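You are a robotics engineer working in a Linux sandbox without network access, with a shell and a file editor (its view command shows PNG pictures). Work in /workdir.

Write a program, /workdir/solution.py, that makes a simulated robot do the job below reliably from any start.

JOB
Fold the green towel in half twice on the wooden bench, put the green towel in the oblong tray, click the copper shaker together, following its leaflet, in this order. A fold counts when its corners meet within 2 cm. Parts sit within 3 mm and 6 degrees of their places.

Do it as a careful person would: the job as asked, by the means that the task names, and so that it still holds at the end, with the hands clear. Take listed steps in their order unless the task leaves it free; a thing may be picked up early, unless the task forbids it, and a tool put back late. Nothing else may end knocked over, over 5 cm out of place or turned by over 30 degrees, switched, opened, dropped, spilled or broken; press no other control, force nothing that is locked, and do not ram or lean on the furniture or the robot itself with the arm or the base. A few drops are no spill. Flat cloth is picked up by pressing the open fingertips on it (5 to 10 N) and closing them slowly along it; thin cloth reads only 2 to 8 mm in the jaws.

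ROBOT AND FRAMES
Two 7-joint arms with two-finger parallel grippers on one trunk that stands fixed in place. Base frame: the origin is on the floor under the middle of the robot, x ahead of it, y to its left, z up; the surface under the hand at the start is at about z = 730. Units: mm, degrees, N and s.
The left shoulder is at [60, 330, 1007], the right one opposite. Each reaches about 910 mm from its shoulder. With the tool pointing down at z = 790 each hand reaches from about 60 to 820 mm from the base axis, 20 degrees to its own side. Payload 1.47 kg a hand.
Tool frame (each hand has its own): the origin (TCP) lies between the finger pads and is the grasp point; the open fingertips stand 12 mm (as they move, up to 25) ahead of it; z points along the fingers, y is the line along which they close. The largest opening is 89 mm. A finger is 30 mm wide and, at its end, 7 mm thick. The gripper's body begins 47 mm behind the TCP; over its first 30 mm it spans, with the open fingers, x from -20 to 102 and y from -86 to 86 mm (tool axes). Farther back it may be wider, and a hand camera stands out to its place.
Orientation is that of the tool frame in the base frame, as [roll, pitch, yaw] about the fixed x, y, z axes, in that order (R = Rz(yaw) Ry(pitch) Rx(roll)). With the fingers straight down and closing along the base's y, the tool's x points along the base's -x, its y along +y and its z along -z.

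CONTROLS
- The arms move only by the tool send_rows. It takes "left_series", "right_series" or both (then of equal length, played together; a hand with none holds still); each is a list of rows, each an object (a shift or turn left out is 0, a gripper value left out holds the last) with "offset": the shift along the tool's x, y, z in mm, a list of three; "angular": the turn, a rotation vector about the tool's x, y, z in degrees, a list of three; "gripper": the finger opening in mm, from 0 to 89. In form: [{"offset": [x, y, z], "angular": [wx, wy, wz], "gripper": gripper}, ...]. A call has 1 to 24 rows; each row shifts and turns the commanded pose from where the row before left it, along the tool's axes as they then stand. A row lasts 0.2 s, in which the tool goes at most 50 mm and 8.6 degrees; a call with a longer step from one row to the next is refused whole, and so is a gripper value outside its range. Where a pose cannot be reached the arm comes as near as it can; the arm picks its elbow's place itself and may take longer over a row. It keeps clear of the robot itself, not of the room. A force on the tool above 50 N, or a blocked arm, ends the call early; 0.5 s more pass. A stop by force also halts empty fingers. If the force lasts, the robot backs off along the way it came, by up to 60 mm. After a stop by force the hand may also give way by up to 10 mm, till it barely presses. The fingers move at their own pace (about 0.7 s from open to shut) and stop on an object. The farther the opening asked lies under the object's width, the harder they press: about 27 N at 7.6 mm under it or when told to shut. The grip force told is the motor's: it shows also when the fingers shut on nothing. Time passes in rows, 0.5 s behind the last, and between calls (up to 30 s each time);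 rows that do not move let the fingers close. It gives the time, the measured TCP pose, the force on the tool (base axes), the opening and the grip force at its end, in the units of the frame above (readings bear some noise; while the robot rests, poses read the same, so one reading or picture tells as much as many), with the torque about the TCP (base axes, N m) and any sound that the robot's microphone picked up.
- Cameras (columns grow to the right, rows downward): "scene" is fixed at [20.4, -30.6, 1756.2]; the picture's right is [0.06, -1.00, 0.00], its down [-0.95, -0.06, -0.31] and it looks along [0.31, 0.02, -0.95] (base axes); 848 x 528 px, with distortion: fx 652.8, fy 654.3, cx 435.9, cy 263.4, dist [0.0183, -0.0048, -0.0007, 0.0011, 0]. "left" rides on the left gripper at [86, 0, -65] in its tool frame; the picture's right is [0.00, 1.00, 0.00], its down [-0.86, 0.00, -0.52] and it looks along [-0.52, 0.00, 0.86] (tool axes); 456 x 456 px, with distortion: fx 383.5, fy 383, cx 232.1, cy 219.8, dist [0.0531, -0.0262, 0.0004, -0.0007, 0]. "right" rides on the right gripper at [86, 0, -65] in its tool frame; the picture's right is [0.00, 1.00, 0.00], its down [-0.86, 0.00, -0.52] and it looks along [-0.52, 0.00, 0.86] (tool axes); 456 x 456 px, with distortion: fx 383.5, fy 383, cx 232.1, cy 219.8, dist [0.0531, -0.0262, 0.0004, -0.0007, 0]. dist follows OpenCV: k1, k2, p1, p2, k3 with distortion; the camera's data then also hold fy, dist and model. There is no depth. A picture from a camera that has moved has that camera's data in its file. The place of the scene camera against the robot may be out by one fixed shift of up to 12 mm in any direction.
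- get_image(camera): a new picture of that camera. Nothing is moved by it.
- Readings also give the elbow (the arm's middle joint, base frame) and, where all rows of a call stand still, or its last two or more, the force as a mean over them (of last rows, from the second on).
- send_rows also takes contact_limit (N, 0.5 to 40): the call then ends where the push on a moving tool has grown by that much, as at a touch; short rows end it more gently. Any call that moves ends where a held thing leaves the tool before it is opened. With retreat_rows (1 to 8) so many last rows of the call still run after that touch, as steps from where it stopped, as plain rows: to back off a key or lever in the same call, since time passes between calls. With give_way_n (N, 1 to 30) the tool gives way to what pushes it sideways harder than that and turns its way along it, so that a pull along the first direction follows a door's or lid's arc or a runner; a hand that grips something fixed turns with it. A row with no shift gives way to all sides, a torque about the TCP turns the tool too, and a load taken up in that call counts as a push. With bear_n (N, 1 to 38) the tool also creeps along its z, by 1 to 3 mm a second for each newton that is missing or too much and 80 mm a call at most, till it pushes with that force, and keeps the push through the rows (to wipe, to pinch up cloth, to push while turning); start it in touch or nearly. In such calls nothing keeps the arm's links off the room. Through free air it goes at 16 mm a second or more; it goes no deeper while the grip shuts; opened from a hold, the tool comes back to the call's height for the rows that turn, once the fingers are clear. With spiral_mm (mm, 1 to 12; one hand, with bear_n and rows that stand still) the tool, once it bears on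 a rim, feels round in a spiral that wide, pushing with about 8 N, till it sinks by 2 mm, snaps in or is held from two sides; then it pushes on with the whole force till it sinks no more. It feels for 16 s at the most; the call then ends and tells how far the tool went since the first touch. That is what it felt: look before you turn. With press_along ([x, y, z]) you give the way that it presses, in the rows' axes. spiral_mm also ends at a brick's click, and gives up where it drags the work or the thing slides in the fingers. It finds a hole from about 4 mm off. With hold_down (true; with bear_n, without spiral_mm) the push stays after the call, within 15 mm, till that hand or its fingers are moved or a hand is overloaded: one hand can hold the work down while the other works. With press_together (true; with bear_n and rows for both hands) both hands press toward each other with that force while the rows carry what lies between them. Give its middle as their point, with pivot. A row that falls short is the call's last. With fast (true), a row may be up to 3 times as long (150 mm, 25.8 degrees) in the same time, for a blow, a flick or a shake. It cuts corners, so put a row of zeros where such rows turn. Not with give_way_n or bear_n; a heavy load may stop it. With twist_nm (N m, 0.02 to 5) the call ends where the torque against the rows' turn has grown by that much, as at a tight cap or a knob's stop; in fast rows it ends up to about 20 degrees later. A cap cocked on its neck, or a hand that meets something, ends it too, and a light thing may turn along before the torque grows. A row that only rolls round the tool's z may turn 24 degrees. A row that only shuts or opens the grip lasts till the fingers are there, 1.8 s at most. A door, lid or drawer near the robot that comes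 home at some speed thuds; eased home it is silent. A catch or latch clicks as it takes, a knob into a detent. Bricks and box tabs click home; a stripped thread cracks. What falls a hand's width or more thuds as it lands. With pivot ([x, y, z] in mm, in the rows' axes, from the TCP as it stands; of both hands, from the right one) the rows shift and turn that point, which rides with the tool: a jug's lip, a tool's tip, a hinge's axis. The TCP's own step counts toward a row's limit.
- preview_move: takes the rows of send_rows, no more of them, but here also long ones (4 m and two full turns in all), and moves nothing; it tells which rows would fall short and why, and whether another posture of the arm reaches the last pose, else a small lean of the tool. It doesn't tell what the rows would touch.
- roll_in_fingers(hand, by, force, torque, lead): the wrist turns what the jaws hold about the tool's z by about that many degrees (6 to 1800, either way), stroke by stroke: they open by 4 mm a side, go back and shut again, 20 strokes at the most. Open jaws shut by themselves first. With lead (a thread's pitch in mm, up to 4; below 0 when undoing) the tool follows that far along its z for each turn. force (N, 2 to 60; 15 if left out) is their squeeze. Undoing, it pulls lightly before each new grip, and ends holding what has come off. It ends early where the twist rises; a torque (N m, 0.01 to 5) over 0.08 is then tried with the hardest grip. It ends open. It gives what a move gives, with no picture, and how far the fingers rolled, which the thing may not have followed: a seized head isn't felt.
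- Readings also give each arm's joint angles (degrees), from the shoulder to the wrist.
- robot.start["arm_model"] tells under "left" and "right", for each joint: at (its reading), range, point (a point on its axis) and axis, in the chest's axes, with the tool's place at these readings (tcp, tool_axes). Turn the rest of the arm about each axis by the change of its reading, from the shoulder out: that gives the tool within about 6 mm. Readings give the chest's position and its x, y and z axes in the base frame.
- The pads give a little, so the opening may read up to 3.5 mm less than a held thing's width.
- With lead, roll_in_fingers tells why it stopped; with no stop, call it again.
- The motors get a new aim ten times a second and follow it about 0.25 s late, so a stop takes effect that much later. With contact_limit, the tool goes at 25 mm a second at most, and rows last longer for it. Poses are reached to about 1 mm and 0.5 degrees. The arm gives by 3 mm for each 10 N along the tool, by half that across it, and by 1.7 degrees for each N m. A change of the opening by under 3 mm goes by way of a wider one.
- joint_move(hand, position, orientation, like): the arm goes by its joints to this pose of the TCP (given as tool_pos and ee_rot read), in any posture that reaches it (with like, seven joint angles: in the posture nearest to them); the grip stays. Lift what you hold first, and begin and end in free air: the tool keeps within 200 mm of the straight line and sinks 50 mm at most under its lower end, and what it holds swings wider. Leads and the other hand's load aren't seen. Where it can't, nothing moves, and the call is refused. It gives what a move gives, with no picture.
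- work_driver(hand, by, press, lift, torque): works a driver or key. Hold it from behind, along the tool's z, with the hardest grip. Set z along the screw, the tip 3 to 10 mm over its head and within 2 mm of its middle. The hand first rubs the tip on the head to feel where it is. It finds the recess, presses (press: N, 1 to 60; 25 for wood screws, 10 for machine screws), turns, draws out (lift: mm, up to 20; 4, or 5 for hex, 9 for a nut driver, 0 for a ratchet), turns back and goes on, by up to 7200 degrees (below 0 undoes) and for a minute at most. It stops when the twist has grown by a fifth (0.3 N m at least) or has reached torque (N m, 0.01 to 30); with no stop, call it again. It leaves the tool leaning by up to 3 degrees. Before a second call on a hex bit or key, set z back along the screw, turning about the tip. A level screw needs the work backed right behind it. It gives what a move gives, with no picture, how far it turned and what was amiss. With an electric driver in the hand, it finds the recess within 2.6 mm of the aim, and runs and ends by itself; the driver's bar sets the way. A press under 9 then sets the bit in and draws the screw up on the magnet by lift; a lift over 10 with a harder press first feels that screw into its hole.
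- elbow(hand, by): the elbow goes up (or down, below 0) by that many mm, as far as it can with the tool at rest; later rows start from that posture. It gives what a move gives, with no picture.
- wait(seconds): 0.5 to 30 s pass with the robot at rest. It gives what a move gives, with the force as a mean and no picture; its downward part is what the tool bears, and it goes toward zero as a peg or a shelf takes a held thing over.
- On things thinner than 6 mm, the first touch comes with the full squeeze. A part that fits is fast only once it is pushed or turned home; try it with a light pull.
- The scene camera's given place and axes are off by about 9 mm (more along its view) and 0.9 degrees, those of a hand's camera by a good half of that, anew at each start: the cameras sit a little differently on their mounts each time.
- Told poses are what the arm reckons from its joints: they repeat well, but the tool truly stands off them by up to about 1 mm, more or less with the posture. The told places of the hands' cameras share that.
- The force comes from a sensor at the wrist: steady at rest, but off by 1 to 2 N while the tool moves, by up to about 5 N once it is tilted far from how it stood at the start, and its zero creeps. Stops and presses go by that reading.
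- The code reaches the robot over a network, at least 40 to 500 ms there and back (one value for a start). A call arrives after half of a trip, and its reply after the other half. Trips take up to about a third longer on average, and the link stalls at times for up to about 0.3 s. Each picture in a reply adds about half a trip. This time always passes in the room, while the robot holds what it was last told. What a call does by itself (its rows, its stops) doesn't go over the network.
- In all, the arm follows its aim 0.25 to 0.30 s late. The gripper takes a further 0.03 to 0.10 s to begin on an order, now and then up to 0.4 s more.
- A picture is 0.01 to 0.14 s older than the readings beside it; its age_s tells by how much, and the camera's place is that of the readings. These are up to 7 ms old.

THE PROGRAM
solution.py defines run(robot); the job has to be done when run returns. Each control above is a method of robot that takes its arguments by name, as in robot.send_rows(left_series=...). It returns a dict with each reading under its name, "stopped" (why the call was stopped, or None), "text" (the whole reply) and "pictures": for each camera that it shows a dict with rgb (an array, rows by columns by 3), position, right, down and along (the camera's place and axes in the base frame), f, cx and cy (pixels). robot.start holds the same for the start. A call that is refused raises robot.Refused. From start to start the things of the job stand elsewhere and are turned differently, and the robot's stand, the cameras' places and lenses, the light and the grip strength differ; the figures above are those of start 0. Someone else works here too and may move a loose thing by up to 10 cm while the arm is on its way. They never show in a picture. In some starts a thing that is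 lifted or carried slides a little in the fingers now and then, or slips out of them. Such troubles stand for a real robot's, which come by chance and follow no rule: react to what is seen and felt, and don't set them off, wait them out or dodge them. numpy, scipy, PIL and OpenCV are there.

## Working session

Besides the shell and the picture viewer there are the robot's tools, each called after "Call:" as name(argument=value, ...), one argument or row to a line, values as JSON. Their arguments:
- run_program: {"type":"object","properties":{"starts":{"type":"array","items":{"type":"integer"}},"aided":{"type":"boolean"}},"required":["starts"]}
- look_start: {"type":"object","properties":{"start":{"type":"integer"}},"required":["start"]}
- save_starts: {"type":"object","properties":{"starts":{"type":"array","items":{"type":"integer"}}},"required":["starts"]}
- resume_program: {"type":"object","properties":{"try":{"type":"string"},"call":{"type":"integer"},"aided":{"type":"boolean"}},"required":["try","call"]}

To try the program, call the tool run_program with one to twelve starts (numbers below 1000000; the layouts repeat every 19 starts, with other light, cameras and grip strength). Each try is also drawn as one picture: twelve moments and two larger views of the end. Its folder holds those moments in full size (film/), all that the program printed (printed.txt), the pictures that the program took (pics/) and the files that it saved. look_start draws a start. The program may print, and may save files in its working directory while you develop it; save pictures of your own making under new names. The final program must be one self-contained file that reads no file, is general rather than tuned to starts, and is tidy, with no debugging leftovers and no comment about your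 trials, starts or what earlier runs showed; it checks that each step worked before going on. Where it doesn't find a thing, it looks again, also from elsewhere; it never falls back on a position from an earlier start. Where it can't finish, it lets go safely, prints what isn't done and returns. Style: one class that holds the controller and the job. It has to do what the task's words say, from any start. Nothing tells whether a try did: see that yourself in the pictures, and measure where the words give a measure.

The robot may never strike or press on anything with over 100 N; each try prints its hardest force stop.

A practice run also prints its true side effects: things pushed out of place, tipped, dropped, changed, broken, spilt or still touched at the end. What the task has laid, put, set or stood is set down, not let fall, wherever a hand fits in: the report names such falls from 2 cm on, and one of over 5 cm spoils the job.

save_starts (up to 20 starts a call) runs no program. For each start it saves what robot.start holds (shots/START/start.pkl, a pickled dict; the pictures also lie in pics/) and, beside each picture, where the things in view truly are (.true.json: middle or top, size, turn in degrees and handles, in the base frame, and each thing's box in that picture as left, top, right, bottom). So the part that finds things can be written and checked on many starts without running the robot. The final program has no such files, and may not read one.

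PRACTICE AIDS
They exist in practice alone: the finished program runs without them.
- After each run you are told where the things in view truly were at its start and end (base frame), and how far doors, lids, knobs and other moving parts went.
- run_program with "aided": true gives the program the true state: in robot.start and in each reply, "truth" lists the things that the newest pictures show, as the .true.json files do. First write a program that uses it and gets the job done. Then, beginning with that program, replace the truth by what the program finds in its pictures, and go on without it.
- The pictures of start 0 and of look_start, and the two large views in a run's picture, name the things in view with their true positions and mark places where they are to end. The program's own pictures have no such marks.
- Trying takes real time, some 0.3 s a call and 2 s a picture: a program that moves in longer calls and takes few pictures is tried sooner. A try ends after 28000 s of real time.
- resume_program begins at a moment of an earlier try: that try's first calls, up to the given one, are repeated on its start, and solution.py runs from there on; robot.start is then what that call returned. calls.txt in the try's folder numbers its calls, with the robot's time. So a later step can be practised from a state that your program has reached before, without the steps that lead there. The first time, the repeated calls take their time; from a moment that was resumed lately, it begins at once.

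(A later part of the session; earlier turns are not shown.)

View /workdir/runs/127_start159/film.png

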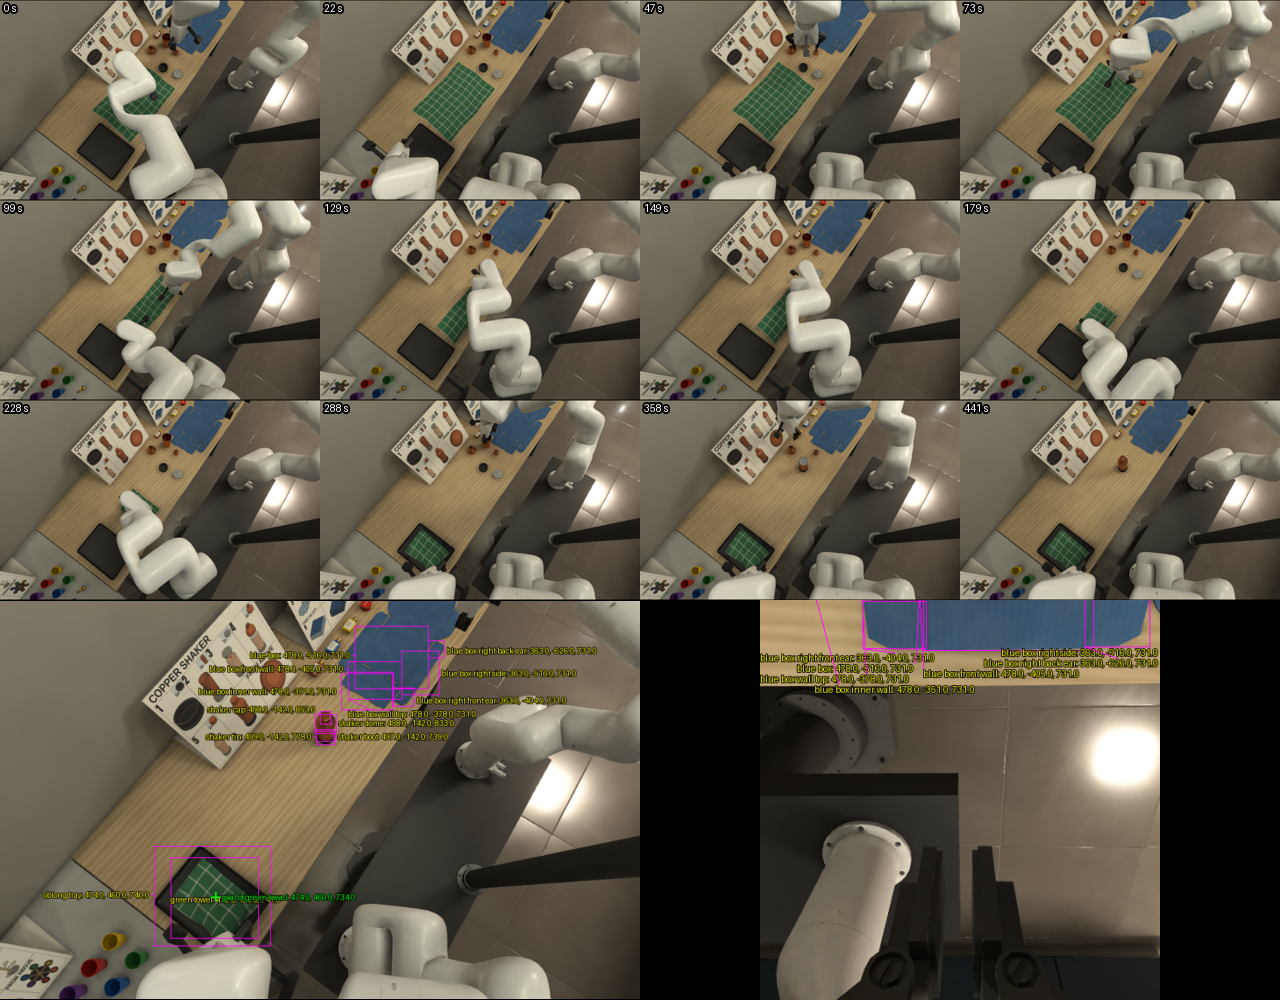

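Call:
run_program(
  starts=[161,162,163,164,165,166,167,168,169,170,171,172],
)

```text
start 161: the program ran to its end; ended at 388 s after 218 calls; force stops 0; side effects: none; picture: runs/128_start161/film.png
truly, at the start (base frame, mm): green towel middle [534.0, 84.0, 731.0], its own corners [[697.0, 295.0, 731.0], [397.0, 305.0, 731.0], [378.0, -117.0, 731.0], [678.0, -127.0, 732.0]], 100% lying open; wooden bench top [649.0, -201.0, 730.0], turned 90.0 degrees; tray top [559.0, 409.0, 734.0], turned -90.0 degrees; shaker boot middle [574.0, -214.0, 739.0], turned 88.0 degrees; shaker tin middle [545.0, -310.0, 774.0], turned -145.0 degrees; strainer middle [430.0, -239.0, 737.0], turned 93.0 degrees; shaker dome middle [692.0, -240.0, 751.0], turned 143.0 degrees; shaker cap middle [414.0, -318.0, 739.0], turned 138.0 degrees; blue box right front ear middle [413.0, -454.0, 731.0], turned to -0.0 degrees (shut 90.0, open 0.0); blue box inner wall middle [528.0, -401.0, 731.0], turned to 0.0 degrees (shut 90.0, open 0.0); blue box wall top middle [528.0, -428.0, 731.0], turned to -0.0 degrees (shut 90.0, open 0.0); blue box front wall middle [528.0, -455.0, 731.0], turned to -0.0 degrees (shut 90.0, open 0.0)
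truly, at the end (base frame, mm): green towel middle [564.0, 405.0, 743.0], its own corners [[466.0, 336.0, 737.0], [472.0, 339.0, 735.0], [470.0, 339.0, 743.0], [465.0, 335.0, 738.0]], 24% lying open; wooden bench top [649.0, -201.0, 730.0], turned 90.0 degrees; tray top [559.0, 410.0, 734.0], turned -91.0 degrees; shaker boot middle [577.0, -213.0, 739.0], turned 87.0 degrees; shaker tin middle [578.0, -212.0, 778.0], turned -145.0 degrees; shaker dome middle [578.0, -212.0, 833.0], turned 144.0 degrees; shaker cap middle [578.0, -212.0, 853.0], turned 138.0 degrees; blue box right front ear middle [413.0, -454.0, 731.0], turned to -0.0 degrees (shut 90.0, open 0.0); blue box right side middle [413.0, -566.0, 731.0], turned to 0.0 degrees (shut 90.0, open 0.0); blue box front wall middle [528.0, -455.0, 731.0], turned to -0.0 degrees (shut 90.0, open 0.0); blue box wall top middle [528.0, -428.0, 731.0], turned to -0.0 degrees (shut 90.0, open 0.0); ring handle middle [505.0, 630.0, 760.0], turned 90.0 degrees; blue box right back ear middle [413.0, -676.0, 731.0], turned to 0.0 degrees (shut 90.0, open 0.0); blue box inner wall middle [528.0, -401.0, 731.0], turned to 0.0 degrees (shut 90.0, open 0.0); blue box middle [528.0, -566.0, 731.0], turned -180.0 degrees; oblong tray middle [559.0, 410.0, 740.0], turned -91.0 degrees
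truly, parts that move: blue box right front ear turns from 90 (shut) to 0 (open) degrees: -0 at the start, -0 to -0 on the way, -0 at the end; blue box inner wall turns from 90 (shut) to 0 (open) degrees: 0 at the start, 0 to 0 on the way, 0 at the end; blue box wall top turns from 90 (shut) to 0 (open) degrees: -0 at the start, -0 to -0 on the way, -0 at the end; blue box front wall turns from 90 (shut) to 0 (open) degrees: -0 at the start, -0 to -0 on the way, -0 at the end; blue box right side turns from 90 (shut) to 0 (open) degrees: 0 at the start, 0 to 0 on the way, 0 at the end; blue box right back ear turns from 90 (shut) to 0 (open) degrees: 0 at the start, 0 to 0 on the way, 0 at the end; blue box back wall turns from 90 (shut) to 0 (open) degrees: -0 at the start, -0 to -0 on the way, -0 at the end; blue box left front ear turns from 90 (shut) to 0 (open) degrees: -0 at the start, -0 to -0 on the way, -0 at the end

start 162: the program ran to its end; ended at 460 s after 257 calls; force stops 0; side effects: none; picture: runs/128_start162/film.png
truly, at the start (base frame, mm): green towel middle [451.0, 96.0, 731.0], its own corners [[603.0, 313.0, 731.0], [307.0, 310.0, 734.0], [302.0, -111.0, 731.0], [602.0, -110.0, 732.0]], 100% lying open; wooden bench top [549.0, -201.0, 730.0], turned 90.0 degrees; tray top [432.0, 408.0, 734.0], turned -91.0 degrees; shaker boot middle [479.0, -192.0, 739.0], turned -111.0 degrees; shaker tin middle [436.0, -315.0, 774.0], turned -77.0 degrees; strainer middle [346.0, -190.0, 737.0], turned 67.0 degrees; shaker dome middle [568.0, -259.0, 751.0], turned -180.0 degrees; shaker cap middle [281.0, -282.0, 739.0], turned -101.0 degrees; blue box inner wall middle [428.0, -401.0, 731.0], turned to 0.0 degrees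 (shut 90.0, open 0.0); blue box wall top middle [428.0, -428.0, 731.0], turned to -0.0 degrees (shut 90.0, open 0.0); brandy middle [612.0, -380.0, 739.0], turned -90.0 degrees; blue box front wall middle [428.0, -455.0, 731.0], turned to -0.0 degrees (shut 90.0, open 0.0); blue box left front ear middle [544.0, -454.0, 731.0], turned to -0.0 degrees (shut 90.0, open 0.0); blue box right front ear middle [313.0, -454.0, 731.0], turned to -0.0 degrees (shut 90.0, open 0.0); curacao middle [612.0, -485.0, 739.0], turned -90.0 degrees; shaker leaflet middle [752.0, -120.0, 863.0], turned -90.0 degrees
truly, at the end (base frame, mm): green towel middle [437.0, 426.0, 742.0], its own corners [[331.0, 368.0, 737.0], [334.0, 374.0, 735.0], [338.0, 361.0, 745.0], [330.0, 366.0, 738.0]], 24% lying open; tray top [435.0, 430.0, 734.0], turned -91.0 degrees; shaker boot middle [482.0, -191.0, 739.0], turned -110.0 degrees; shaker tin middle [483.0, -190.0, 778.0], turned -78.0 degrees; shaker dome middle [483.0, -190.0, 833.0], turned -180.0 degrees; shaker cap middle [483.0, -190.0, 853.0], turned -101.0 degrees; blue box right front ear middle [313.0, -454.0, 731.0], turned to -0.0 degrees (shut 90.0, open 0.0); blue box right side middle [313.0, -566.0, 731.0], turned to 0.0 degrees (shut 90.0, open 0.0); blue box front wall middle [428.0, -455.0, 731.0], turned to -0.0 degrees (shut 90.0, open 0.0); oblong tray middle [435.0, 430.0, 740.0], turned -91.0 degrees; blue box wall top middle [428.0, -428.0, 731.0], turned to -0.0 degrees (shut 90.0, open 0.0); blue box inner wall middle [428.0, -401.0, 731.0], turned to 0.0 degrees (shut 90.0, open 0.0); ring handle middle [405.0, 630.0, 760.0], turned 90.0 degrees; blue box middle [428.0, -566.0, 731.0], turned -180.0 degrees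; blue box right back ear middle [313.0, -676.0, 731.0], turned to 0.0 degrees (shut 90.0, open 0.0); green shot cup middle [490.0, 630.0, 758.0], turned 90.0 degrees
truly, parts that move: blue box inner wall turns from 90 (shut) to 0 (open) degrees: 0 at the start, 0 to 0 on the way, 0 at the end; blue box wall top turns from 90 (shut) to 0 (open) degrees: -0 at the start, -0 to -0 on the way, -0 at the end; blue box front wall turns from 90 (shut) to 0 (open) degrees: -0 at the start, -0 to -0 on the way, -0 at the end; blue box left front ear turns from 90 (shut) to 0 (open) degrees: -0 at the start, -0 to -0 on the way, -0 at the end; blue box right front ear turns from 90 (shut) to 0 (open) degrees: -0 at the start, -0 to -0 on the way, -0 at the end; blue box right side turns from 90 (shut) to 0 (open) degrees: 0 at the start, 0 to 0 on the way, 0 at the end; blue box right back ear turns from 90 (shut) to 0 (open) degrees: 0 at the start, 0 to 0 on the way, 0 at the end; blue box back wall turns from 90 (shut) to 0 (open) degrees: -0 at the start, -0 to -0 on the way, -0 at the end

start 163: the program ran to its end; ended at 386 s after 220 calls; force stops 0; side effects: none; picture: runs/128_start163/film.png
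truly, at the start (base frame, mm): green towel middle [455.0, 79.0, 731.0], its own corners [[613.0, 294.0, 731.0], [312.0, 297.0, 731.0], [304.0, -126.0, 731.0], [604.0, -129.0, 732.0]], 100% lying open; wooden bench top [549.0, -201.0, 730.0], turned 90.0 degrees; tray top [468.0, 415.0, 734.0], turned -89.0 degrees; shaker boot middle [399.0, -235.0, 739.0], turned 20.0 degrees; shaker tin middle [576.0, -191.0, 774.0], turned -179.0 degrees; strainer middle [300.0, -186.0, 737.0], turned -153.0 degrees; shaker dome middle [519.0, -306.0, 751.0], turned 52.0 degrees; shaker cap middle [339.0, -309.0, 739.0], turned 168.0 degrees; brandy middle [612.0, -380.0, 739.0], turned -90.0 degrees; blue box left front ear middle [544.0, -454.0, 731.0], turned to -0.0 degrees (shut 90.0, open 0.0); curacao middle [612.0, -485.0, 739.0], turned -90.0 degrees; blue box inner wall middle [428.0, -401.0, 731.0], turned to 0.0 degrees (shut 90.0, open 0.0); blue box wall top middle [428.0, -428.0, 731.0], turned to -0.0 degrees (shut 90.0, open 0.0); blue box front wall middle [428.0, -456.0, 731.0], turned to -0.0 degrees (shut 90.0, open 0.0); shaker leaflet middle [750.0, -113.0, 863.0], turned -90.0 degrees; blue box left side middle [544.0, -566.0, 731.0], turned to 0.0 degrees (shut 90.0, open 0.0)
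truly, at the end (base frame, mm): green towel middle [469.0, 406.0, 739.0], its own corners [[369.0, 326.0, 736.0], [372.0, 326.0, 735.0], [382.0, 334.0, 745.0], [378.0, 325.0, 738.0]], 26% lying open; wooden bench top [549.0, -201.0, 730.0], turned 90.0 degrees; tray top [468.0, 415.0, 734.0], turned -89.0 degrees; shaker boot middle [401.0, -234.0, 739.0], turned 21.0 degrees; shaker tin middle [402.0, -234.0, 778.0], turned -179.0 degrees; shaker dome middle [402.0, -234.0, 833.0], turned 52.0 degrees; shaker cap middle [402.0, -234.0, 853.0], turned 168.0 degrees; blue box right front ear middle [312.0, -454.0, 731.0], turned to -0.0 degrees (shut 90.0, open 0.0); blue box right side middle [312.0, -566.0, 731.0], turned to 0.0 degrees (shut 90.0, open 0.0); blue box front wall middle [428.0, -456.0, 731.0], turned to -0.0 degrees (shut 90.0, open 0.0); blue box wall top middle [428.0, -428.0, 731.0], turned to -0.0 degrees (shut 90.0, open 0.0); blue box inner wall middle [428.0, -401.0, 731.0], turned to 0.0 degrees (shut 90.0, open 0.0); ring handle middle [405.0, 630.0, 760.0], turned 90.0 degrees; blue box middle [428.0, -566.0, 731.0], turned 180.0 degrees; oblong tray middle [468.0, 415.0, 740.0], turned -89.0 degrees; blue box right back ear middle [313.0, -677.0, 731.0], turned to 0.0 degrees (shut 90.0, open 0.0)
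truly, parts that move: blue box left front ear turns from 90 (shut) to 0 (open) degrees: -0 at the start, -0 to -0 on the way, -0 at the end; blue box inner wall turns from 90 (shut) to 0 (open) degrees: 0 at the start, 0 to 0 on the way, 0 at the end; blue box wall top turns from 90 (shut) to 0 (open) degrees: -0 at the start, -0 to -0 on the way, -0 at the end; blue box front wall turns from 90 (shut) to 0 (open) degrees: -0 at the start, -0 to -0 on the way, -0 at the end; blue box left side turns from 90 (shut) to 0 (open) degrees: 0 at the start, 0 to 0 on the way, 0 at the end; blue box right front ear turns from 90 (shut) to 0 (open) degrees: -0 at the start, -0 to -0 on the way, -0 at the end; blue box right side turns from 90 (shut) to 0 (open) degrees: 0 at the start, 0 to 0 on the way, 0 at the end; blue box right back ear turns from 90 (shut) to 0 (open) degrees: 0 at the start, 0 to 0 on the way, 0 at the end

start 164: the program ran to its end; ended at 242 s after 121 calls; force stops 0; side effects: none; picture: runs/128_start164/film.png
truly, at the start (base frame, mm): green towel middle [628.0, -33.0, 731.0], its own corners [[782.0, 183.0, 731.0], [483.0, 182.0, 731.0], [481.0, -240.0, 731.0], [780.0, -237.0, 737.0]], 100% lying open; wooden bench top [699.0, -301.0, 730.0], turned 90.0 degrees; tray top [627.0, 312.0, 734.0], turned -92.0 degrees; shaker boot middle [593.0, -331.0, 739.0], turned -48.0 degrees; shaker tin middle [471.0, -272.0, 774.0], turned -22.0 degrees; strainer middle [492.0, -374.0, 737.0], turned 16.0 degrees; shaker dome middle [708.0, -354.0, 751.0], turned 151.0 degrees; shaker cap middle [629.0, -422.0, 739.0], turned -102.0 degrees; blue box inner wall middle [578.0, -501.0, 731.0], turned to 0.0 degrees (shut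 90.0, open 0.0); blue box right front ear middle [462.0, -554.0, 731.0], turned to -0.0 degrees (shut 90.0, open 0.0); blue box wall top middle [578.0, -528.0, 731.0], turned to -0.0 degrees (shut 90.0, open 0.0); blue box front wall middle [578.0, -556.0, 731.0], turned to -0.0 degrees (shut 90.0, open 0.0); blue box left front ear middle [694.0, -554.0, 731.0], turned to -0.0 degrees (shut 90.0, open 0.0); blue box right side middle [462.0, -666.0, 731.0], turned to 0.0 degrees (shut 90.0, open 0.0); blue box middle [578.0, -666.0, 731.0], turned 180.0 degrees; brandy middle [762.0, -480.0, 739.0], turned -90.0 degrees
truly, at the end (base frame, mm): green towel middle [548.0, 107.0, 735.0], its own corners [[481.0, 212.0, 733.0], [488.0, 209.0, 731.0], [419.0, 112.0, 731.0], [486.0, 216.0, 733.0]], 31% lying open; wooden bench top [699.0, -301.0, 730.0], turned 90.0 degrees; tray top [627.0, 312.0, 734.0], turned -92.0 degrees; shaker boot middle [593.0, -331.0, 739.0], turned -48.0 degrees; shaker tin middle [471.0, -272.0, 774.0], turned -22.0 degrees; strainer middle [492.0, -374.0, 737.0], turned 16.0 degrees; shaker dome middle [708.0, -354.0, 751.0], turned 151.0 degrees; shaker cap middle [629.0, -422.0, 739.0], turned -102.0 degrees; blue box inner wall middle [578.0, -501.0, 731.0], turned to 0.0 degrees (shut 90.0, open 0.0)
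truly, parts that move: blue box inner wall turns from 90 (shut) to 0 (open) degrees: 0 at the start, 0 to 0 on the way, 0 at the end; blue box right front ear turns from 90 (shut) to 0 (open) degrees: -0 at the start, -0 to -0 on the way, -0 at the end; blue box wall top turns from 90 (shut) to 0 (open) degrees: -0 at the start, -0 to -0 on the way, -0 at the end; blue box front wall turns from 90 (shut) to 0 (open) degrees: -0 at the start, -0 to -0 on the way, -0 at the end; blue box left front ear turns from 90 (shut) to 0 (open) degrees: -0 at the start, -0 to -0 on the way, -0 at the end; blue box right side turns from 90 (shut) to 0 (open) degrees: 0 at the start, 0 to 0 on the way, 0 at the end; blue box left side turns from 90 (shut) to 0 (open) degrees: 0 at the start, 0 to 0 on the way, 0 at the end
Stopped, as the corners of the second fold do not meet. Not done: folding the towel twice, putting it in the tray, clicking the shaker together.

start 165: the program ran to its end; ended at 391 s after 225 calls; force stops 0; side effects: none; picture: runs/128_start165/film.png
truly, at the start (base frame, mm): green towel middle [610.0, -12.0, 731.0], its own corners [[770.0, 201.0, 731.0], [470.0, 207.0, 731.0], [457.0, -215.0, 731.0], [757.0, -221.0, 732.0]], 100% lying open; wooden bench top [699.0, -301.0, 730.0], turned 90.0 degrees; shaker boot middle [616.0, -306.0, 739.0], turned -133.0 degrees; shaker tin middle [642.0, -427.0, 774.0], turned -113.0 degrees; strainer middle [518.0, -366.0, 737.0], turned -82.0 degrees; shaker dome middle [738.0, -314.0, 751.0], turned 172.0 degrees; shaker cap middle [448.0, -403.0, 739.0], turned 95.0 degrees; oblong tray middle [557.0, 325.0, 740.0], turned -92.0 degrees; blue box right front ear middle [463.0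, -554.0, 731.0], turned to -0.0 degrees (shut 90.0, open 0.0); blue box inner wall middle [578.0, -501.0, 731.0], turned to 0.0 degrees (shut 90.0, open 0.0); blue box wall top middle [578.0, -528.0, 731.0], turned to -0.0 degrees (shut 90.0, open 0.0); blue box front wall middle [578.0, -555.0, 731.0], turned to -0.0 degrees (shut 90.0, open 0.0)
truly, at the end (base frame, mm): green towel middle [557.0, 330.0, 742.0], its own corners [[450.0, 276.0, 737.0], [455.0, 278.0, 735.0], [450.0, 279.0, 742.0], [444.0, 276.0, 740.0]], 24% lying open; wooden bench top [699.0, -301.0, 730.0], turned 90.0 degrees; tray top [557.0, 325.0, 734.0], turned -92.0 degrees; shaker boot middle [619.0, -305.0, 739.0], turned -134.0 degrees; shaker tin middle [620.0, -305.0, 778.0], turned -113.0 degrees; shaker dome middle [620.0, -305.0, 833.0], turned 172.0 degrees; shaker cap middle [620.0, -305.0, 854.0], turned 96.0 degrees; blue box right front ear middle [463.0, -554.0, 731.0], turned to -0.0 degrees (shut 90.0, open 0.0); ring handle middle [555.0, 530.0, 760.0], turned 90.0 degrees; blue box right side middle [463.0, -666.0, 731.0], turned to 0.0 degrees (shut 90.0, open 0.0); blue box inner wall middle [578.0, -501.0, 731.0], turned to 0.0 degrees (shut 90.0, open 0.0); cover ring middle [555.0, 605.0, 736.0], turned 90.0 degrees; blue box wall top middle [578.0, -528.0, 731.0], turned to -0.0 degrees (shut 90.0, open 0.0); blue box front wall middle [578.0, -555.0, 731.0], turned to -0.0 degrees (shut 90.0, open 0.0); oblong tray middle [557.0, 325.0, 740.0], turned -92.0 degrees
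truly, parts that move: blue box right front ear turns from 90 (shut) to 0 (open) degrees: -0 at the start, -0 to -0 on the way, -0 at the end; blue box inner wall turns from 90 (shut) to 0 (open) degrees: 0 at the start, 0 to 0 on the way, 0 at the end; blue box wall top turns from 90 (shut) to 0 (open) degrees: -0 at the start, -0 to -0 on the way, -0 at the end; blue box front wall turns from 90 (shut) to 0 (open) degrees: -0 at the start, -0 to -0 on the way, -0 at the end; blue box right side turns from 90 (shut) to 0 (open) degrees: 0 at the start, 0 to 0 on the way, 0 at the end; blue box left front ear turns from 90 (shut) to 0 (open) degrees: -0 at the start, -0 to -0 on the way, -0 at the end; blue box left side turns from 90 (shut) to 0 (open) degrees: 0 at the start, 0 to 0 on the way, 0 at the end

start 166: the program ran to its end; ended at 424 s after 187 calls; force stops 0; side effects: none; picture: runs/128_start166/film.png
truly, at the start (base frame, mm): green towel middle [457.0, 92.0, 731.0], its own corners [[616.0, 305.0, 731.0], [316.0, 311.0, 731.0], [305.0, -112.0, 731.0], [604.0, -117.0, 732.0]], 100% lying open; wooden bench top [549.0, -201.0, 730.0], turned 90.0 degrees; tray top [491.0, 415.0, 734.0], turned -89.0 degrees; shaker boot middle [418.0, -222.0, 739.0], turned -20.0 degrees; shaker tin middle [519.0, -294.0, 774.0], turned 166.0 degrees; strainer middle [425.0, -321.0, 737.0], turned 69.0 degrees; shaker dome middle [523.0, -195.0, 751.0], turned -98.0 degrees; shaker cap middle [303.0, -345.0, 739.0], turned -48.0 degrees; blue box inner wall middle [428.0, -401.0, 731.0], turned to 0.0 degrees (shut 90.0, open 0.0); blue box wall top middle [428.0, -428.0, 731.0], turned to -0.0 degrees (shut 90.0, open 0.0); blue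 box front wall middle [428.0, -455.0, 731.0], turned to -0.0 degrees (shut 90.0, open 0.0); brandy middle [612.0, -380.0, 739.0], turned -90.0 degrees; blue box left front ear middle [544.0, -454.0, 731.0], turned to -0.0 degrees (shut 90.0, open 0.0); blue box right front ear middle [313.0, -454.0, 731.0], turned to -0.0 degrees (shut 90.0, open 0.0); curacao middle [612.0, -485.0, 739.0], turned -90.0 degrees; shaker leaflet middle [721.0, -86.0, 863.0], turned -90.0 degrees
truly, at the end (base frame, mm): green towel middle [515.0, 442.0, 743.0], its own corners [[593.0, 280.0, 732.0], [595.0, 283.0, 731.0], [427.0, 427.0, 737.0], [443.0, 398.0, 735.0]], 38% lying open; wooden bench top [549.0, -201.0, 730.0], turned 90.0 degrees; tray top [509.0, 406.0, 734.0], turned -82.0 degrees; shaker boot middle [418.0, -222.0, 739.0], turned -20.0 degrees; shaker tin middle [519.0, -294.0, 774.0], turned 166.0 degrees; strainer middle [425.0, -321.0, 737.0], turned 69.0 degrees; shaker dome middle [523.0, -195.0, 751.0], turned -98.0 degrees; shaker cap middle [303.0, -345.0, 739.0], turned -48.0 degrees; blue box right front ear middle [313.0, -454.0, 731.0], turned to -0.0 degrees (shut 90.0, open 0.0); blue box right side middle [313.0, -566.0, 731.0], turned to 0.0 degrees (shut 90.0, open 0.0); blue box front wall middle [428.0, -455.0, 731.0], turned to -0.0 degrees (shut 90.0, open 0.0); blue box wall top middle [428.0, -428.0, 731.0], turned to -0.0 degrees (shut 90.0, open 0.0); blue box inner wall middle [428.0, -401.0, 731.0], turned to 0.0 degrees (shut 90.0, open 0.0); ring handle middle [405.0, 630.0, 760.0], turned 90.0 degrees; blue box middle [428.0, -566.0, 731.0], turned -180.0 degrees; blue box right back ear middle [313.0, -676.0, 731.0], turned to 0.0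 degrees (shut 90.0, open 0.0)
truly, parts that move: blue box inner wall turns from 90 (shut) to 0 (open) degrees: 0 at the start, 0 to 0 on the way, 0 at the end; blue box wall top turns from 90 (shut) to 0 (open) degrees: -0 at the start, -0 to -0 on the way, -0 at the end; blue box front wall turns from 90 (shut) to 0 (open) degrees: -0 at the start, -0 to -0 on the way, -0 at the end; blue box left front ear turns from 90 (shut) to 0 (open) degrees: -0 at the start, -0 to -0 on the way, -0 at the end; blue box right front ear turns from 90 (shut) to 0 (open) degrees: -0 at the start, -0 to -0 on the way, -0 at the end; blue box right side turns from 90 (shut) to 0 (open) degrees: 0 at the start, 0 to 0 on the way, 0 at the end; blue box right back ear turns from 90 (shut) to 0 (open) degrees: 0 at the start, 0 to 0 on the way, 0 at the end; blue box back wall turns from 90 (shut) to 0 (open) degrees: -0 at the start, -0 to -0 on the way, -0 at the end
Stopped, as the towel does not lie inside the tray. Not done: putting it in the tray, clicking the shaker together.

start 167: the program ran to its end; ended at 508 s after 219 calls; force stops 0; side effects: none; picture: runs/128_start167/film.png
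truly, at the start (base frame, mm): green towel middle [585.0, 38.0, 731.0], its own corners [[743.0, 253.0, 731.0], [443.0, 256.0, 731.0], [434.0, -167.0, 731.0], [734.0, -170.0, 732.0]], 100% lying open; wooden bench top [649.0, -251.0, 730.0], turned 90.0 degrees; tray top [575.0, 367.0, 734.0], turned -90.0 degrees; shaker boot middle [668.0, -314.0, 739.0], turned 39.0 degrees; shaker tin middle [548.0, -342.0, 774.0], turned -168.0 degrees; strainer middle [408.0, -224.0, 737.0], turned 83.0 degrees; shaker dome middle [670.0, -219.0, 751.0], turned 97.0 degrees; shaker cap middle [475.0, -356.0, 739.0], turned -156.0 degrees; blue box inner wall middle [528.0, -451.0, 731.0], turned to 0.0 degrees (shut 90.0, open 0.0); blue box wall top middle [528.0, -478.0, 731.0], turned to -0.0 degrees (shut 90.0, open 0.0); blue box front wall middle [528.0, -505.0, 731.0], turned to -0.0 degrees (shut 90.0, open 0.0); blue box right front ear middle [413.0, -504.0, 731.0], turned to -0.0 degrees (shut 90.0, open 0.0); brandy middle [712.0, -429.0, 739.0], turned -90.0 degrees; blue box left front ear middle [644.0, -504.0, 731.0], turned to -0.0 degrees (shut 90.0, open 0.0); curacao middle [712.0, -534.0, 739.0], turned -90.0 degrees; blue box middle [528.0, -616.0, 731.0], turned -180.0 degrees
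truly, at the end (base frame, mm): green towel middle [581.0, 371.0, 742.0], its own corners [[480.0, 304.0, 737.0], [484.0, 306.0, 735.0], [476.0, 315.0, 741.0], [479.0, 303.0, 739.0]], 24% lying open; wooden bench top [649.0, -251.0, 730.0], turned 90.0 degrees; tray top [575.0, 367.0, 734.0], turned -90.0 degrees; shaker boot middle [672.0, -314.0, 739.0], turned 39.0 degrees; shaker tin middle [673.0, -314.0, 778.0], turned -167.0 degrees; shaker dome middle [673.0, -314.0, 833.0], turned 97.0 degrees; shaker cap middle [673.0, -314.0, 853.0], turned -156.0 degrees; blue box right front ear middle [413.0, -504.0, 731.0], turned to -0.0 degrees (shut 90.0, open 0.0); blue box right side middle [413.0, -616.0, 731.0], turned to 0.0 degrees (shut 90.0, open 0.0); ring handle middle [505.0, 580.0, 760.0], turned 90.0 degrees; blue box wall top middle [528.0, -478.0, 731.0], turned to -0.0 degrees (shut 90.0, open 0.0); blue box inner wall middle [528.0, -451.0, 731.0], turned to 0.0 degrees (shut 90.0, open 0.0); blue box front wall middle [528.0, -505.0, 731.0], turned to -0.0 degrees (shut 90.0, open 0.0); cover ring middle [505.0, 655.0, 736.0], turned 90.0 degrees; blue box middle [528.0, -616.0, 731.0], turned -180.0 degrees; green shot cup middle [590.0, 580.0, 758.0], turned 90.0 degrees
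truly, parts that move: blue box inner wall turns from 90 (shut) to 0 (open) degrees: 0 at the start, 0 to 0 on the way, 0 at the end; blue box wall top turns from 90 (shut) to 0 (open) degrees: -0 at the start, -0 to -0 on the way, -0 at the end; blue box front wall turns from 90 (shut) to 0 (open) degrees: -0 at the start, -0 to -0 on the way, -0 at the end; blue box right front ear turns from 90 (shut) to 0 (open) degrees: -0 at the start, -0 to -0 on the way, -0 at the end; blue box left front ear turns from 90 (shut) to 0 (open) degrees: -0 at the start, -0 to -0 on the way, -0 at the end; blue box right side turns from 90 (shut) to 0 (open) degrees: 0 at the start, 0 to 0 on the way, 0 at the end; blue box right back ear turns from 90 (shut) to 0 (open) degrees: 0 at the start, 0 to 0 on the way, 0 at the end; blue box left side turns from 90 (shut) to 0 (open) degrees: 0 at the start, 0 to 0 on the way, 0 at the end

start 168: the program ran to its end; ended at 389 s after 222 calls; force stops 0; side effects: none; picture: runs/128_start168/film.png
truly, at the start (base frame, mm): green towel middle [505.0, 129.0, 731.0], its own corners [[662.0, 344.0, 731.0], [362.0, 347.0, 731.0], [354.0, -76.0, 731.0], [654.0, -79.0, 732.0]], 100% lying open; wooden bench top [599.0, -151.0, 730.0], turned 90.0 degrees; tray top [550.0, 451.0, 734.0], turned -90.0 degrees; shaker boot middle [472.0, -175.0, 739.0], turned 39.0 degrees; shaker tin middle [456.0, -278.0, 774.0], turned 164.0 degrees; strainer middle [360.0, -131.0, 737.0], turned -27.0 degrees; shaker dome middle [626.0, -163.0, 751.0], turned 150.0 degrees; shaker cap middle [634.0, -247.0, 739.0], turned -128.0 degrees; brandy middle [662.0, -329.0, 739.0], turned -90.0 degrees; blue box inner wall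 middle [478.0, -351.0, 731.0], turned to 0.0 degrees (shut 90.0, open 0.0); blue box wall top middle [478.0, -378.0, 731.0], turned to -0.0 degrees (shut 90.0, open 0.0); blue box left front ear middle [594.0, -404.0, 731.0], turned to -0.0 degrees (shut 90.0, open 0.0); blue box front wall middle [478.0, -405.0, 731.0], turned to -0.0 degrees (shut 90.0, open 0.0); curacao middle [662.0, -434.0, 739.0], turned -90.0 degrees; shaker leaflet middle [799.0, -35.0, 863.0], turned -90.0 degrees; blue box right front ear middle [363.0, -404.0, 731.0], turned to -0.0 degrees (shut 90.0, open 0.0)
truly, at the end (base frame, mm): green towel middle [551.0, 457.0, 742.0], its own corners [[447.0, 392.0, 736.0], [455.0, 391.0, 735.0], [453.0, 393.0, 742.0], [446.0, 392.0, 738.0]], 24% lying open; wooden bench top [599.0, -151.0, 730.0], turned 90.0 degrees; tray top [550.0, 451.0, 734.0], turned -90.0 degrees; shaker boot middle [474.0, -174.0, 739.0], turned 39.0 degrees; shaker tin middle [475.0, -173.0, 778.0], turned 164.0 degrees; shaker dome middle [475.0, -173.0, 833.0], turned 150.0 degrees; shaker cap middle [475.0, -173.0, 853.0], turned -128.0 degrees; blue box right side middle [363.0, -516.0, 731.0], turned to 0.0 degrees (shut 90.0, open 0.0); blue box right front ear middle [363.0, -404.0, 731.0], turned to -0.0 degrees (shut 90.0, open 0.0); blue box right back ear middle [363.0, -626.0, 731.0], turned to 0.0 degrees (shut 90.0, open 0.0); blue box middle [478.0, -516.0, 731.0], turned -180.0 degrees; blue box front wall middle [478.0, -405.0, 731.0], turned to -0.0 degrees (shut 90.0, open 0.0); blue box wall top middle [478.0, -378.0, 731.0], turned to -0.0 degrees (shut 90.0, open 0.0); blue box inner wall middle [478.0, -351.0, 731.0], turned to 0.0 degrees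 (shut 90.0, open 0.0); ring handle middle [455.0, 680.0, 760.0], turned 90.0 degrees; blue box back wall middle [478.0, -627.0, 731.0], turned to -0.0 degrees (shut 90.0, open 0.0)
truly, parts that move: blue box inner wall turns from 90 (shut) to 0 (open) degrees: 0 at the start, 0 to 0 on the way, 0 at the end; blue box wall top turns from 90 (shut) to 0 (open) degrees: -0 at the start, -0 to -0 on the way, -0 at the end; blue box left front ear turns from 90 (shut) to 0 (open) degrees: -0 at the start, -0 to -0 on the way, -0 at the end; blue box front wall turns from 90 (shut) to 0 (open) degrees: -0 at the start, -0 to -0 on the way, -0 at the end; blue box right front ear turns from 90 (shut) to 0 (open) degrees: -0 at the start, -0 to -0 on the way, -0 at the end; blue box right side turns from 90 (shut) to 0 (open) degrees: 0 at the start, 0 to 0 on the way, 0 at the end; blue box right back ear turns from 90 (shut) to 0 (open) degrees: 0 at the start, 0 to 0 on the way, 0 at the end; blue box back wall turns from 90 (shut) to 0 (open) degrees: -0 at the start, -0 to -0 on the way, -0 at the end

start 169: the program ran to its end; ended at 448 s after 253 calls; force stops 0; side effects: none; picture: runs/128_start169/film.png
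truly, at the start (base frame, mm): green towel middle [568.0, -44.0, 731.0], its own corners [[721.0, 174.0, 731.0], [421.0, 170.0, 731.0], [422.0, -252.0, 731.0], [722.0, -248.0, 732.0]], 100% lying open; wooden bench top [699.0, -301.0, 730.0], turned 90.0 degrees; shaker boot middle [447.0, -424.0, 739.0], turned -21.0 degrees; shaker tin middle [736.0, -310.0, 774.0], turned 73.0 degrees; strainer middle [454.0, -289.0, 737.0], turned -71.0 degrees; shaker dome middle [568.0, -296.0, 751.0], turned -158.0 degrees; shaker cap middle [533.0, -380.0, 739.0], turned 162.0 degrees; blue box right front ear middle [463.0, -554.0, 731.0], turned to -0.0 degrees (shut 90.0, open 0.0); blue box inner wall middle [578.0, -501.0, 731.0], turned to 0.0 degrees (shut 90.0, open 0.0); blue box wall top middle [578.0, -528.0, 731.0], turned to -0.0 degrees (shut 90.0, open 0.0); blue box front wall middle [578.0, -555.0, 731.0], turned to -0.0 degrees (shut 90.0, open 0.0); blue box right side middle [463.0, -666.0, 731.0], turned to 0.0 degrees (shut 90.0, open 0.0); blue box middle [578.0, -666.0, 731.0], turned -180.0 degrees; blue box left front ear middle [694.0, -554.0, 731.0], turned to -0.0 degrees (shut 90.0, open 0.0); brandy middle [762.0, -479.0, 739.0], turned -90.0 degrees; blue box left side middle [694.0, -666.0, 731.0], turned to 0.0 degrees (shut 90.0, open 0.0)
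truly, at the end (base frame, mm): green towel middle [626.0, 327.0, 740.0], its own corners [[528.0, 257.0, 737.0], [532.0, 257.0, 735.0], [529.0, 258.0, 743.0], [522.0, 255.0, 738.0]], 25% lying open; wooden bench top [699.0, -301.0, 730.0], turned 90.0 degrees; tray top [625.0, 329.0, 734.0], turned -89.0 degrees; shaker boot middle [449.0, -425.0, 739.0], turned -21.0 degrees; shaker tin middle [450.0, -426.0, 778.0], turned 79.0 degrees; shaker dome middle [450.0, -426.0, 833.0], turned -158.0 degrees; shaker cap middle [450.0, -426.0, 853.0], turned 163.0 degrees; blue box right front ear middle [463.0, -554.0, 731.0], turned to -0.0 degrees (shut 90.0, open 0.0); ring handle middle [555.0, 530.0, 760.0], turned 90.0 degrees; blue box right side middle [463.0, -666.0, 731.0], turned to 0.0 degrees (shut 90.0, open 0.0); blue box inner wall middle [578.0, -501.0, 731.0], turned to 0.0 degrees (shut 90.0, open 0.0); blue box wall top middle [578.0, -528.0, 731.0], turned to -0.0 degrees (shut 90.0, open 0.0); cover ring middle [555.0, 605.0, 736.0], turned 90.0 degrees; blue box front wall middle [578.0, -555.0, 731.0], turned to -0.0 degrees (shut 90.0, open 0.0)
truly, parts that move: blue box right front ear turns from 90 (shut) to 0 (open) degrees: -0 at the start, -0 to -0 on the way, -0 at the end; blue box inner wall turns from 90 (shut) to 0 (open) degrees: 0 at the start, 0 to 0 on the way, 0 at the end; blue box wall top turns from 90 (shut) to 0 (open) degrees: -0 at the start, -0 to -0 on the way, -0 at the end; blue box front wall turns from 90 (shut) to 0 (open) degrees: -0 at the start, -0 to -0 on the way, -0 at the end; blue box right side turns from 90 (shut) to 0 (open) degrees: 0 at the start, 0 to 0 on the way, 0 at the end; blue box left front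 ear turns from 90 (shut) to 0 (open) degrees: -0 at the start, -0 to -0 on the way, -0 at the end; blue box left side turns from 90 (shut) to 0 (open) degrees: 0 at the start, 0 to 0 on the way, 0 at the end; blue box right back ear turns from 90 (shut) to 0 (open) degrees: 0 at the start, 0 to 0 on the way, 0 at the end

start 170: the program ran to its end; ended at 560 s after 291 calls; force stops 0; side effects: none; picture: runs/128_start170/film.png
truly, at the start (base frame, mm): green towel middle [543.0, 72.0, 731.0], its own corners [[708.0, 281.0, 731.0], [409.0, 295.0, 731.0], [385.0, -127.0, 731.0], [684.0, -141.0, 732.0]], 100% lying open; wooden bench top [649.0, -201.0, 730.0], turned 90.0 degrees; shaker boot middle [648.0, -273.0, 739.0], turned 91.0 degrees; shaker tin middle [570.0, -189.0, 774.0], turned 19.0 degrees; strainer middle [557.0, -331.0, 737.0], turned 17.0 degrees; shaker dome middle [436.0, -205.0, 751.0], turned 147.0 degrees; shaker cap middle [453.0, -335.0, 739.0], turned -124.0 degrees; blue box right front ear middle [413.0, -454.0, 731.0], turned to -0.0 degrees (shut 90.0, open 0.0); blue box inner wall middle [528.0, -401.0, 731.0], turned to 0.0 degrees (shut 90.0, open 0.0); blue box wall top middle [528.0, -428.0, 731.0], turned to -0.0 degrees (shut 90.0, open 0.0); blue box front wall middle [528.0, -455.0, 731.0], turned to -0.0 degrees (shut 90.0, open 0.0)
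truly, at the end (base frame, mm): green towel middle [512.0, 424.0, 744.0], its own corners [[406.0, 370.0, 737.0], [410.0, 372.0, 735.0], [410.0, 366.0, 741.0], [403.0, 369.0, 738.0]], 22% lying open; wooden bench top [649.0, -201.0, 730.0], turned 90.0 degrees; tray top [513.0, 420.0, 734.0], turned -86.0 degrees; shaker boot middle [651.0, -273.0, 739.0], turned 91.0 degrees; shaker tin middle [652.0, -273.0, 778.0], turned 123.0 degrees; shaker dome middle [652.0, -273.0, 833.0], turned 146.0 degrees; shaker cap middle [652.0, -274.0, 854.0], turned -125.0 degrees; blue box right front ear middle [413.0, -454.0, 731.0], turned to -0.0 degrees (shut 90.0, open 0.0); blue box right side middle [413.0, -566.0, 731.0], turned to 0.0 degrees (shut 90.0, open 0.0); oblong tray middle [513.0, 420.0, 740.0], turned -86.0 degrees; blue box front wall middle [528.0, -455.0, 731.0], turned to -0.0 degrees (shut 90.0, open 0.0); blue box wall top middle [528.0, -428.0, 731.0], turned to -0.0 degrees (shut 90.0, open 0.0); ring handle middle [505.0, 630.0, 760.0], turned 90.0 degrees; blue box inner wall middle [528.0, -401.0, 731.0], turned to 0.0 degrees (shut 90.0, open 0.0); blue box middle [528.0, -566.0, 731.0], turned -180.0 degrees; blue box back wall middle [528.0, -677.0, 731.0], turned to -0.0 degrees (shut 90.0, open 0.0)
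truly, parts that move: blue box right front ear turns from 90 (shut) to 0 (open) degrees: -0 at the start, -0 to -0 on the way, -0 at the end; blue box inner wall turns from 90 (shut) to 0 (open) degrees: 0 at the start, 0 to 0 on the way, 0 at the end; blue box wall top turns from 90 (shut) to 0 (open) degrees: -0 at the start, -0 to -0 on the way, -0 at the end; blue box front wall turns from 90 (shut) to 0 (open) degrees: -0 at the start, -0 to -0 on the way, -0 at the end; blue box right side turns from 90 (shut) to 0 (open) degrees: 0 at the start, 0 to 0 on the way, 0 at the end; blue box back wall turns from 90 (shut) to 0 (open) degrees: -0 at the start, -0 to -0 on the way, -0 at the end; blue box left front ear turns from 90 (shut) to 0 (open) degrees: -0 at the start, -0 to -0 on the way, -0 at the end; blue box left side turns from 90 (shut) to 0 (open) degrees: 0 at the start, 0 to 0 on the way, 0 at the end

start 171: the program ran to its end; ended at 611 s after 288 calls; force stops 0; side effects: none; picture: runs/128_start171/film.png
truly, at the start (base frame, mm): green towel middle [405.0, 29.0, 731.0], its own corners [[563.0, 244.0, 731.0], [262.0, 247.0, 731.0], [254.0, -176.0, 731.0], [554.0, -179.0, 732.0]], 100% lying open; wooden bench top [499.0, -251.0, 730.0], turned 90.0 degrees; tray top [375.0, 375.0, 734.0], turned -90.0 degrees; shaker boot middle [414.0, -257.0, 739.0], turned 8.0 degrees; shaker tin middle [443.0, -345.0, 774.0], turned -84.0 degrees; strainer middle [294.0, -267.0, 737.0], turned 77.0 degrees; shaker dome middle [514.0, -225.0, 751.0], turned 74.0 degrees; shaker cap middle [264.0, -369.0, 739.0], turned -141.0 degrees; brandy middle [562.0, -430.0, 739.0], turned -90.0 degrees; blue box left front ear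 middle [494.0, -504.0, 731.0], turned to -0.0 degrees (shut 90.0, open 0.0); blue box inner wall middle [378.0, -451.0, 731.0], turned to 0.0 degrees (shut 90.0, open 0.0); blue box wall top middle [378.0, -478.0, 731.0], turned to -0.0 degrees (shut 90.0, open 0.0); blue box front wall middle [378.0, -505.0, 731.0], turned to -0.0 degrees (shut 90.0, open 0.0); curacao middle [562.0, -535.0, 739.0], turned -90.0 degrees; blue box left side middle [494.0, -616.0, 731.0], turned to 0.0 degrees (shut 90.0, open 0.0); blue box middle [378.0, -616.0, 731.0], turned -180.0 degrees
truly, at the end (base frame, mm): green towel middle [377.0, 376.0, 744.0], its own corners [[275.0, 314.0, 738.0], [280.0, 317.0, 735.0], [277.0, 324.0, 743.0], [275.0, 312.0, 739.0]], 22% lying open; wooden bench top [499.0, -251.0, 730.0], turned 90.0 degrees; tray top [375.0, 375.0, 734.0], turned -90.0 degrees; shaker boot middle [420.0, -257.0, 739.0], turned 9.0 degrees; shaker tin middle [420.0, -257.0, 778.0], turned -83.0 degrees; shaker dome middle [420.0, -257.0, 833.0], turned 75.0 degrees; shaker cap middle [421.0, -257.0, 854.0], turned -144.0 degrees; ring handle middle [355.0, 580.0, 760.0], turned 90.0 degrees; blue box right front ear middle [263.0, -504.0, 731.0], turned to -0.0 degrees (shut 90.0, open 0.0); blue box wall top middle [378.0, -478.0, 731.0], turned to -0.0 degrees (shut 90.0, open 0.0); blue box inner wall middle [378.0, -451.0, 731.0], turned to 0.0 degrees (shut 90.0, open 0.0); blue box front wall middle [378.0, -505.0, 731.0], turned to -0.0 degrees (shut 90.0, open 0.0); oblong tray middle [375.0, 375.0, 740.0], turned -90.0 degrees; green shot cup middle [440.0, 580.0, 758.0], turned 90.0 degrees; blue box right side middle [263.0, -616.0, 731.0], turned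 to 0.0 degrees (shut 90.0, open 0.0); blue box middle [378.0, -616.0, 731.0], turned -180.0 degrees
truly, parts that move: blue box left front ear turns from 90 (shut) to 0 (open) degrees: -0 at the start, -0 to -0 on the way, -0 at the end; blue box inner wall turns from 90 (shut) to 0 (open) degrees: 0 at the start, 0 to 0 on the way, 0 at the end; blue box wall top turns from 90 (shut) to 0 (open) degrees: -0 at the start, -0 to -0 on the way, -0 at the end; blue box front wall turns from 90 (shut) to 0 (open) degrees: -0 at the start, -0 to -0 on the way, -0 at the end; blue box left side turns from 90 (shut) to 0 (open) degrees: 0 at the start, 0 to 0 on the way, 0 at the end; blue box right front ear turns from 90 (shut) to 0 (open) degrees: -0 at the start, -0 to -0 on the way, -0 at the end; blue box right side turns from 90 (shut) to 0 (open) degrees: 0 at the start, 0 to 0 on the way, 0 at the end; blue box right back ear turns from 90 (shut) to 0 (open) degrees: 0 at the start, 0 to 0 on the way, 0 at the end

start 172: the program ran to its end; ended at 520 s after 251 calls; force stops 0; side effects: none; picture: runs/128_start172/film.png
truly, at the start (base frame, mm): green towel middle [537.0, 39.0, 731.0], its own corners [[690.0, 255.0, 731.0], [390.0, 253.0, 731.0], [390.0, -170.0, 731.0], [690.0, -166.0, 732.0]], 100% lying open; wooden bench top [649.0, -251.0, 730.0], turned 90.0 degrees; tray top [541.0, 354.0, 734.0], turned -89.0 degrees; shaker boot middle [499.0, -354.0, 739.0], turned -81.0 degrees; shaker tin middle [654.0, -279.0, 774.0], turned 81.0 degrees; strainer middle [495.0, -266.0, 737.0], turned -4.0 degrees; shaker dome middle [405.0, -267.0, 751.0], turned -80.0 degrees; shaker cap middle [381.0, -362.0, 739.0],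 turned -176.0 degrees; blue box right back ear middle [413.0, -726.0, 731.0], turned to 0.0 degrees (shut 90.0, open 0.0); blue box right side middle [413.0, -616.0, 731.0], turned to 0.0 degrees (shut 90.0, open 0.0); blue box right front ear middle [413.0, -504.0, 731.0], turned to -0.0 degrees (shut 90.0, open 0.0); blue box right lid wing middle [423.0, -836.0, 731.0], turned to 0.0 degrees (shut 90.0, open 0.0); blue box middle [528.0, -616.0, 731.0], turned -180.0 degrees; blue box back wall middle [528.0, -727.0, 731.0], turned to -0.0 degrees (shut 90.0, open 0.0); blue box lid middle [528.0, -832.0, 731.0], turned to 0.0 degrees (shut 90.0, open 0.0); blue box front wall middle [528.0, -505.0, 731.0], turned to -0.0 degrees (shut 90.0, open 0.0)
truly, at the end (base frame, mm): green towel middle [549.0, 343.0, 741.0], its own corners [[451.0, 271.0, 737.0], [458.0, 272.0, 735.0], [453.0, 270.0, 742.0], [450.0, 266.0, 739.0]], 25% lying open; wooden bench top [649.0, -251.0, 730.0], turned 90.0 degrees; tray top [541.0, 354.0, 734.0], turned -89.0 degrees; shaker boot middle [504.0, -355.0, 739.0], turned -81.0 degrees; shaker tin middle [505.0, -355.0, 778.0], turned 96.0 degrees; shaker dome middle [505.0, -355.0, 833.0], turned -86.0 degrees; shaker cap middle [505.0, -355.0, 853.0], turned 179.0 degrees; blue box right front ear middle [413.0, -504.0, 731.0], turned to -0.0 degrees (shut 90.0, open 0.0); blue box right side middle [413.0, -616.0, 731.0], turned to 0.0 degrees (shut 90.0, open 0.0); ring handle middle [505.0, 580.0, 760.0], turned 90.0 degrees; blue box wall top middle [528.0, -478.0, 731.0], turned to -0.0 degrees (shut 90.0, open 0.0); blue box inner wall middle [528.0, -451.0, 731.0], turned to 0.0 degrees (shut 90.0, open 0.0); blue box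 front wall middle [528.0, -505.0, 731.0], turned to -0.0 degrees (shut 90.0, open 0.0); oblong tray middle [541.0, 354.0, 740.0], turned -89.0 degrees; blue box middle [528.0, -616.0, 731.0], turned -180.0 degrees; cover ring middle [505.0, 655.0, 736.0], turned 90.0 degrees
truly, parts that move: blue box right back ear turns from 90 (shut) to 0 (open) degrees: 0 at the start, 0 to 0 on the way, 0 at the end; blue box right side turns from 90 (shut) to 0 (open) degrees: 0 at the start, 0 to 0 on the way, 0 at the end; blue box right front ear turns from 90 (shut) to 0 (open) degrees: -0 at the start, -0 to -0 on the way, -0 at the end; blue box right lid wing turns from 90 (shut) to 0 (open) degrees: 0 at the start, 0 to 0 on the way, 0 at the end; blue box back wall turns from 90 (shut) to 0 (open) degrees: -0 at the start, -0 to -0 on the way, -0 at the end; blue box lid turns from 90 (shut) to 0 (open) degrees: 0 at the start, 0 to 0 on the way, 0 at the end; blue box front wall turns from 90 (shut) to 0 (open) degrees: -0 at the start, -0 to -0 on the way, -0 at the end; blue box wall top turns from 90 (shut) to 0 (open) degrees: -0 at the start, -0 to -0 on the way, -0 at the end
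```

```bash
cd /workdir; cut -c1-170 runs/128_start164/calls.txt | tail -60; ls runs/128_start164/pics | grep png | tail -20; cat dev/mo.py
```

```text
62 123.5 s send_rows
63 126.4 s send_rows
64 128.4 s send_rows
65 130.0 s send_rows
66 132.5 s joint_move
67 133.9 s send_rows
68 137.1 s joint_move
69 137.1 s get_image
70 139.7 s joint_move
71 141.8 s send_rows
72 144.1 s joint_move
73 144.2 s get_image
74 145.9 s joint_move
75 147.9 s send_rows
76 150.3 s send_rows
77 153.5 s send_rows
78 154.3 s send_rows
79 156.9 s send_rows
80 158.0 s send_rows
81 159.6 s send_rows
82 161.1 s joint_move
83 161.2 s get_image
84 163.5 s joint_move
85 166.3 s send_rows
86 168.7 s send_rows
87 171.8 s send_rows
88 172.6 s send_rows
89 175.2 s send_rows
90 176.5 s send_rows
91 178.1 s send_rows
92 179.7 s joint_move
93 179.8 s get_image
94 181.5 s joint_move
95 183.5 s send_rows
96 185.9 s send_rows
97 189.1 s send_rows
98 189.1 s get_image
99 191.9 s send_rows
100 192.0 s get_image
101 196.0 s send_rows
102 198.2 s send_rows
103 200.8 s send_rows
104 202.5 s send_rows
105 204.9 s send_rows
106 209.6 s send_rows
107 211.1 s send_rows
108 212.8 s send_rows
109 215.2 s send_rows
110 219.2 s send_rows
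111 220.3 s send_rows
112 222.3 s send_rows
113 224.7 s send_rows
114 229.3 s send_rows
115 230.8 s send_rows
116 232.1 s send_rows
117 233.2 s send_rows
118 236.3 s joint_move
119 238.9 s joint_move
120 238.9 s get_image
121 241.5 s joint_move
014_left.png
018_right.png
021_right.png
023_right.png
026_right.png
028_right.png
031_right.png
034_right.png
036_right.png
049_right.png
059_left.png
060_right.png
075_left.png
089_left.png
093_right.png
105_right.png
117_right.png
123_scene.png
125_scene.png
148_left.png
"""mo.py RUN_startN:pic..: raw pictures side by side"""
import sys,glob,cv2,numpy as np
a=[cv2.imread(glob.glob(f'/workdir/runs/{x.split(":")[0]}/p{int(x.split(":")[1]):03d}_*.png')[0]) for x in sys.argv[1:]]
n=3 if len(a)<=6 else 4; s=456 if n==3 else 330; a=[cv2.resize(i,(s,s),interpolation=cv2.INTER_AREA) for i in a]
for i,x in zip(a,sys.argv[1:]): cv2.putText(i,x,(4,16),0,0.5,(0,255,255),1)
a+=[a[0]*0]*(-len(a)%n); cv2.imwrite('/workdir/my/a.png',np.vstack([np.hstack(a[i:i+n]) for i in range(0,len(a),n)]))
```

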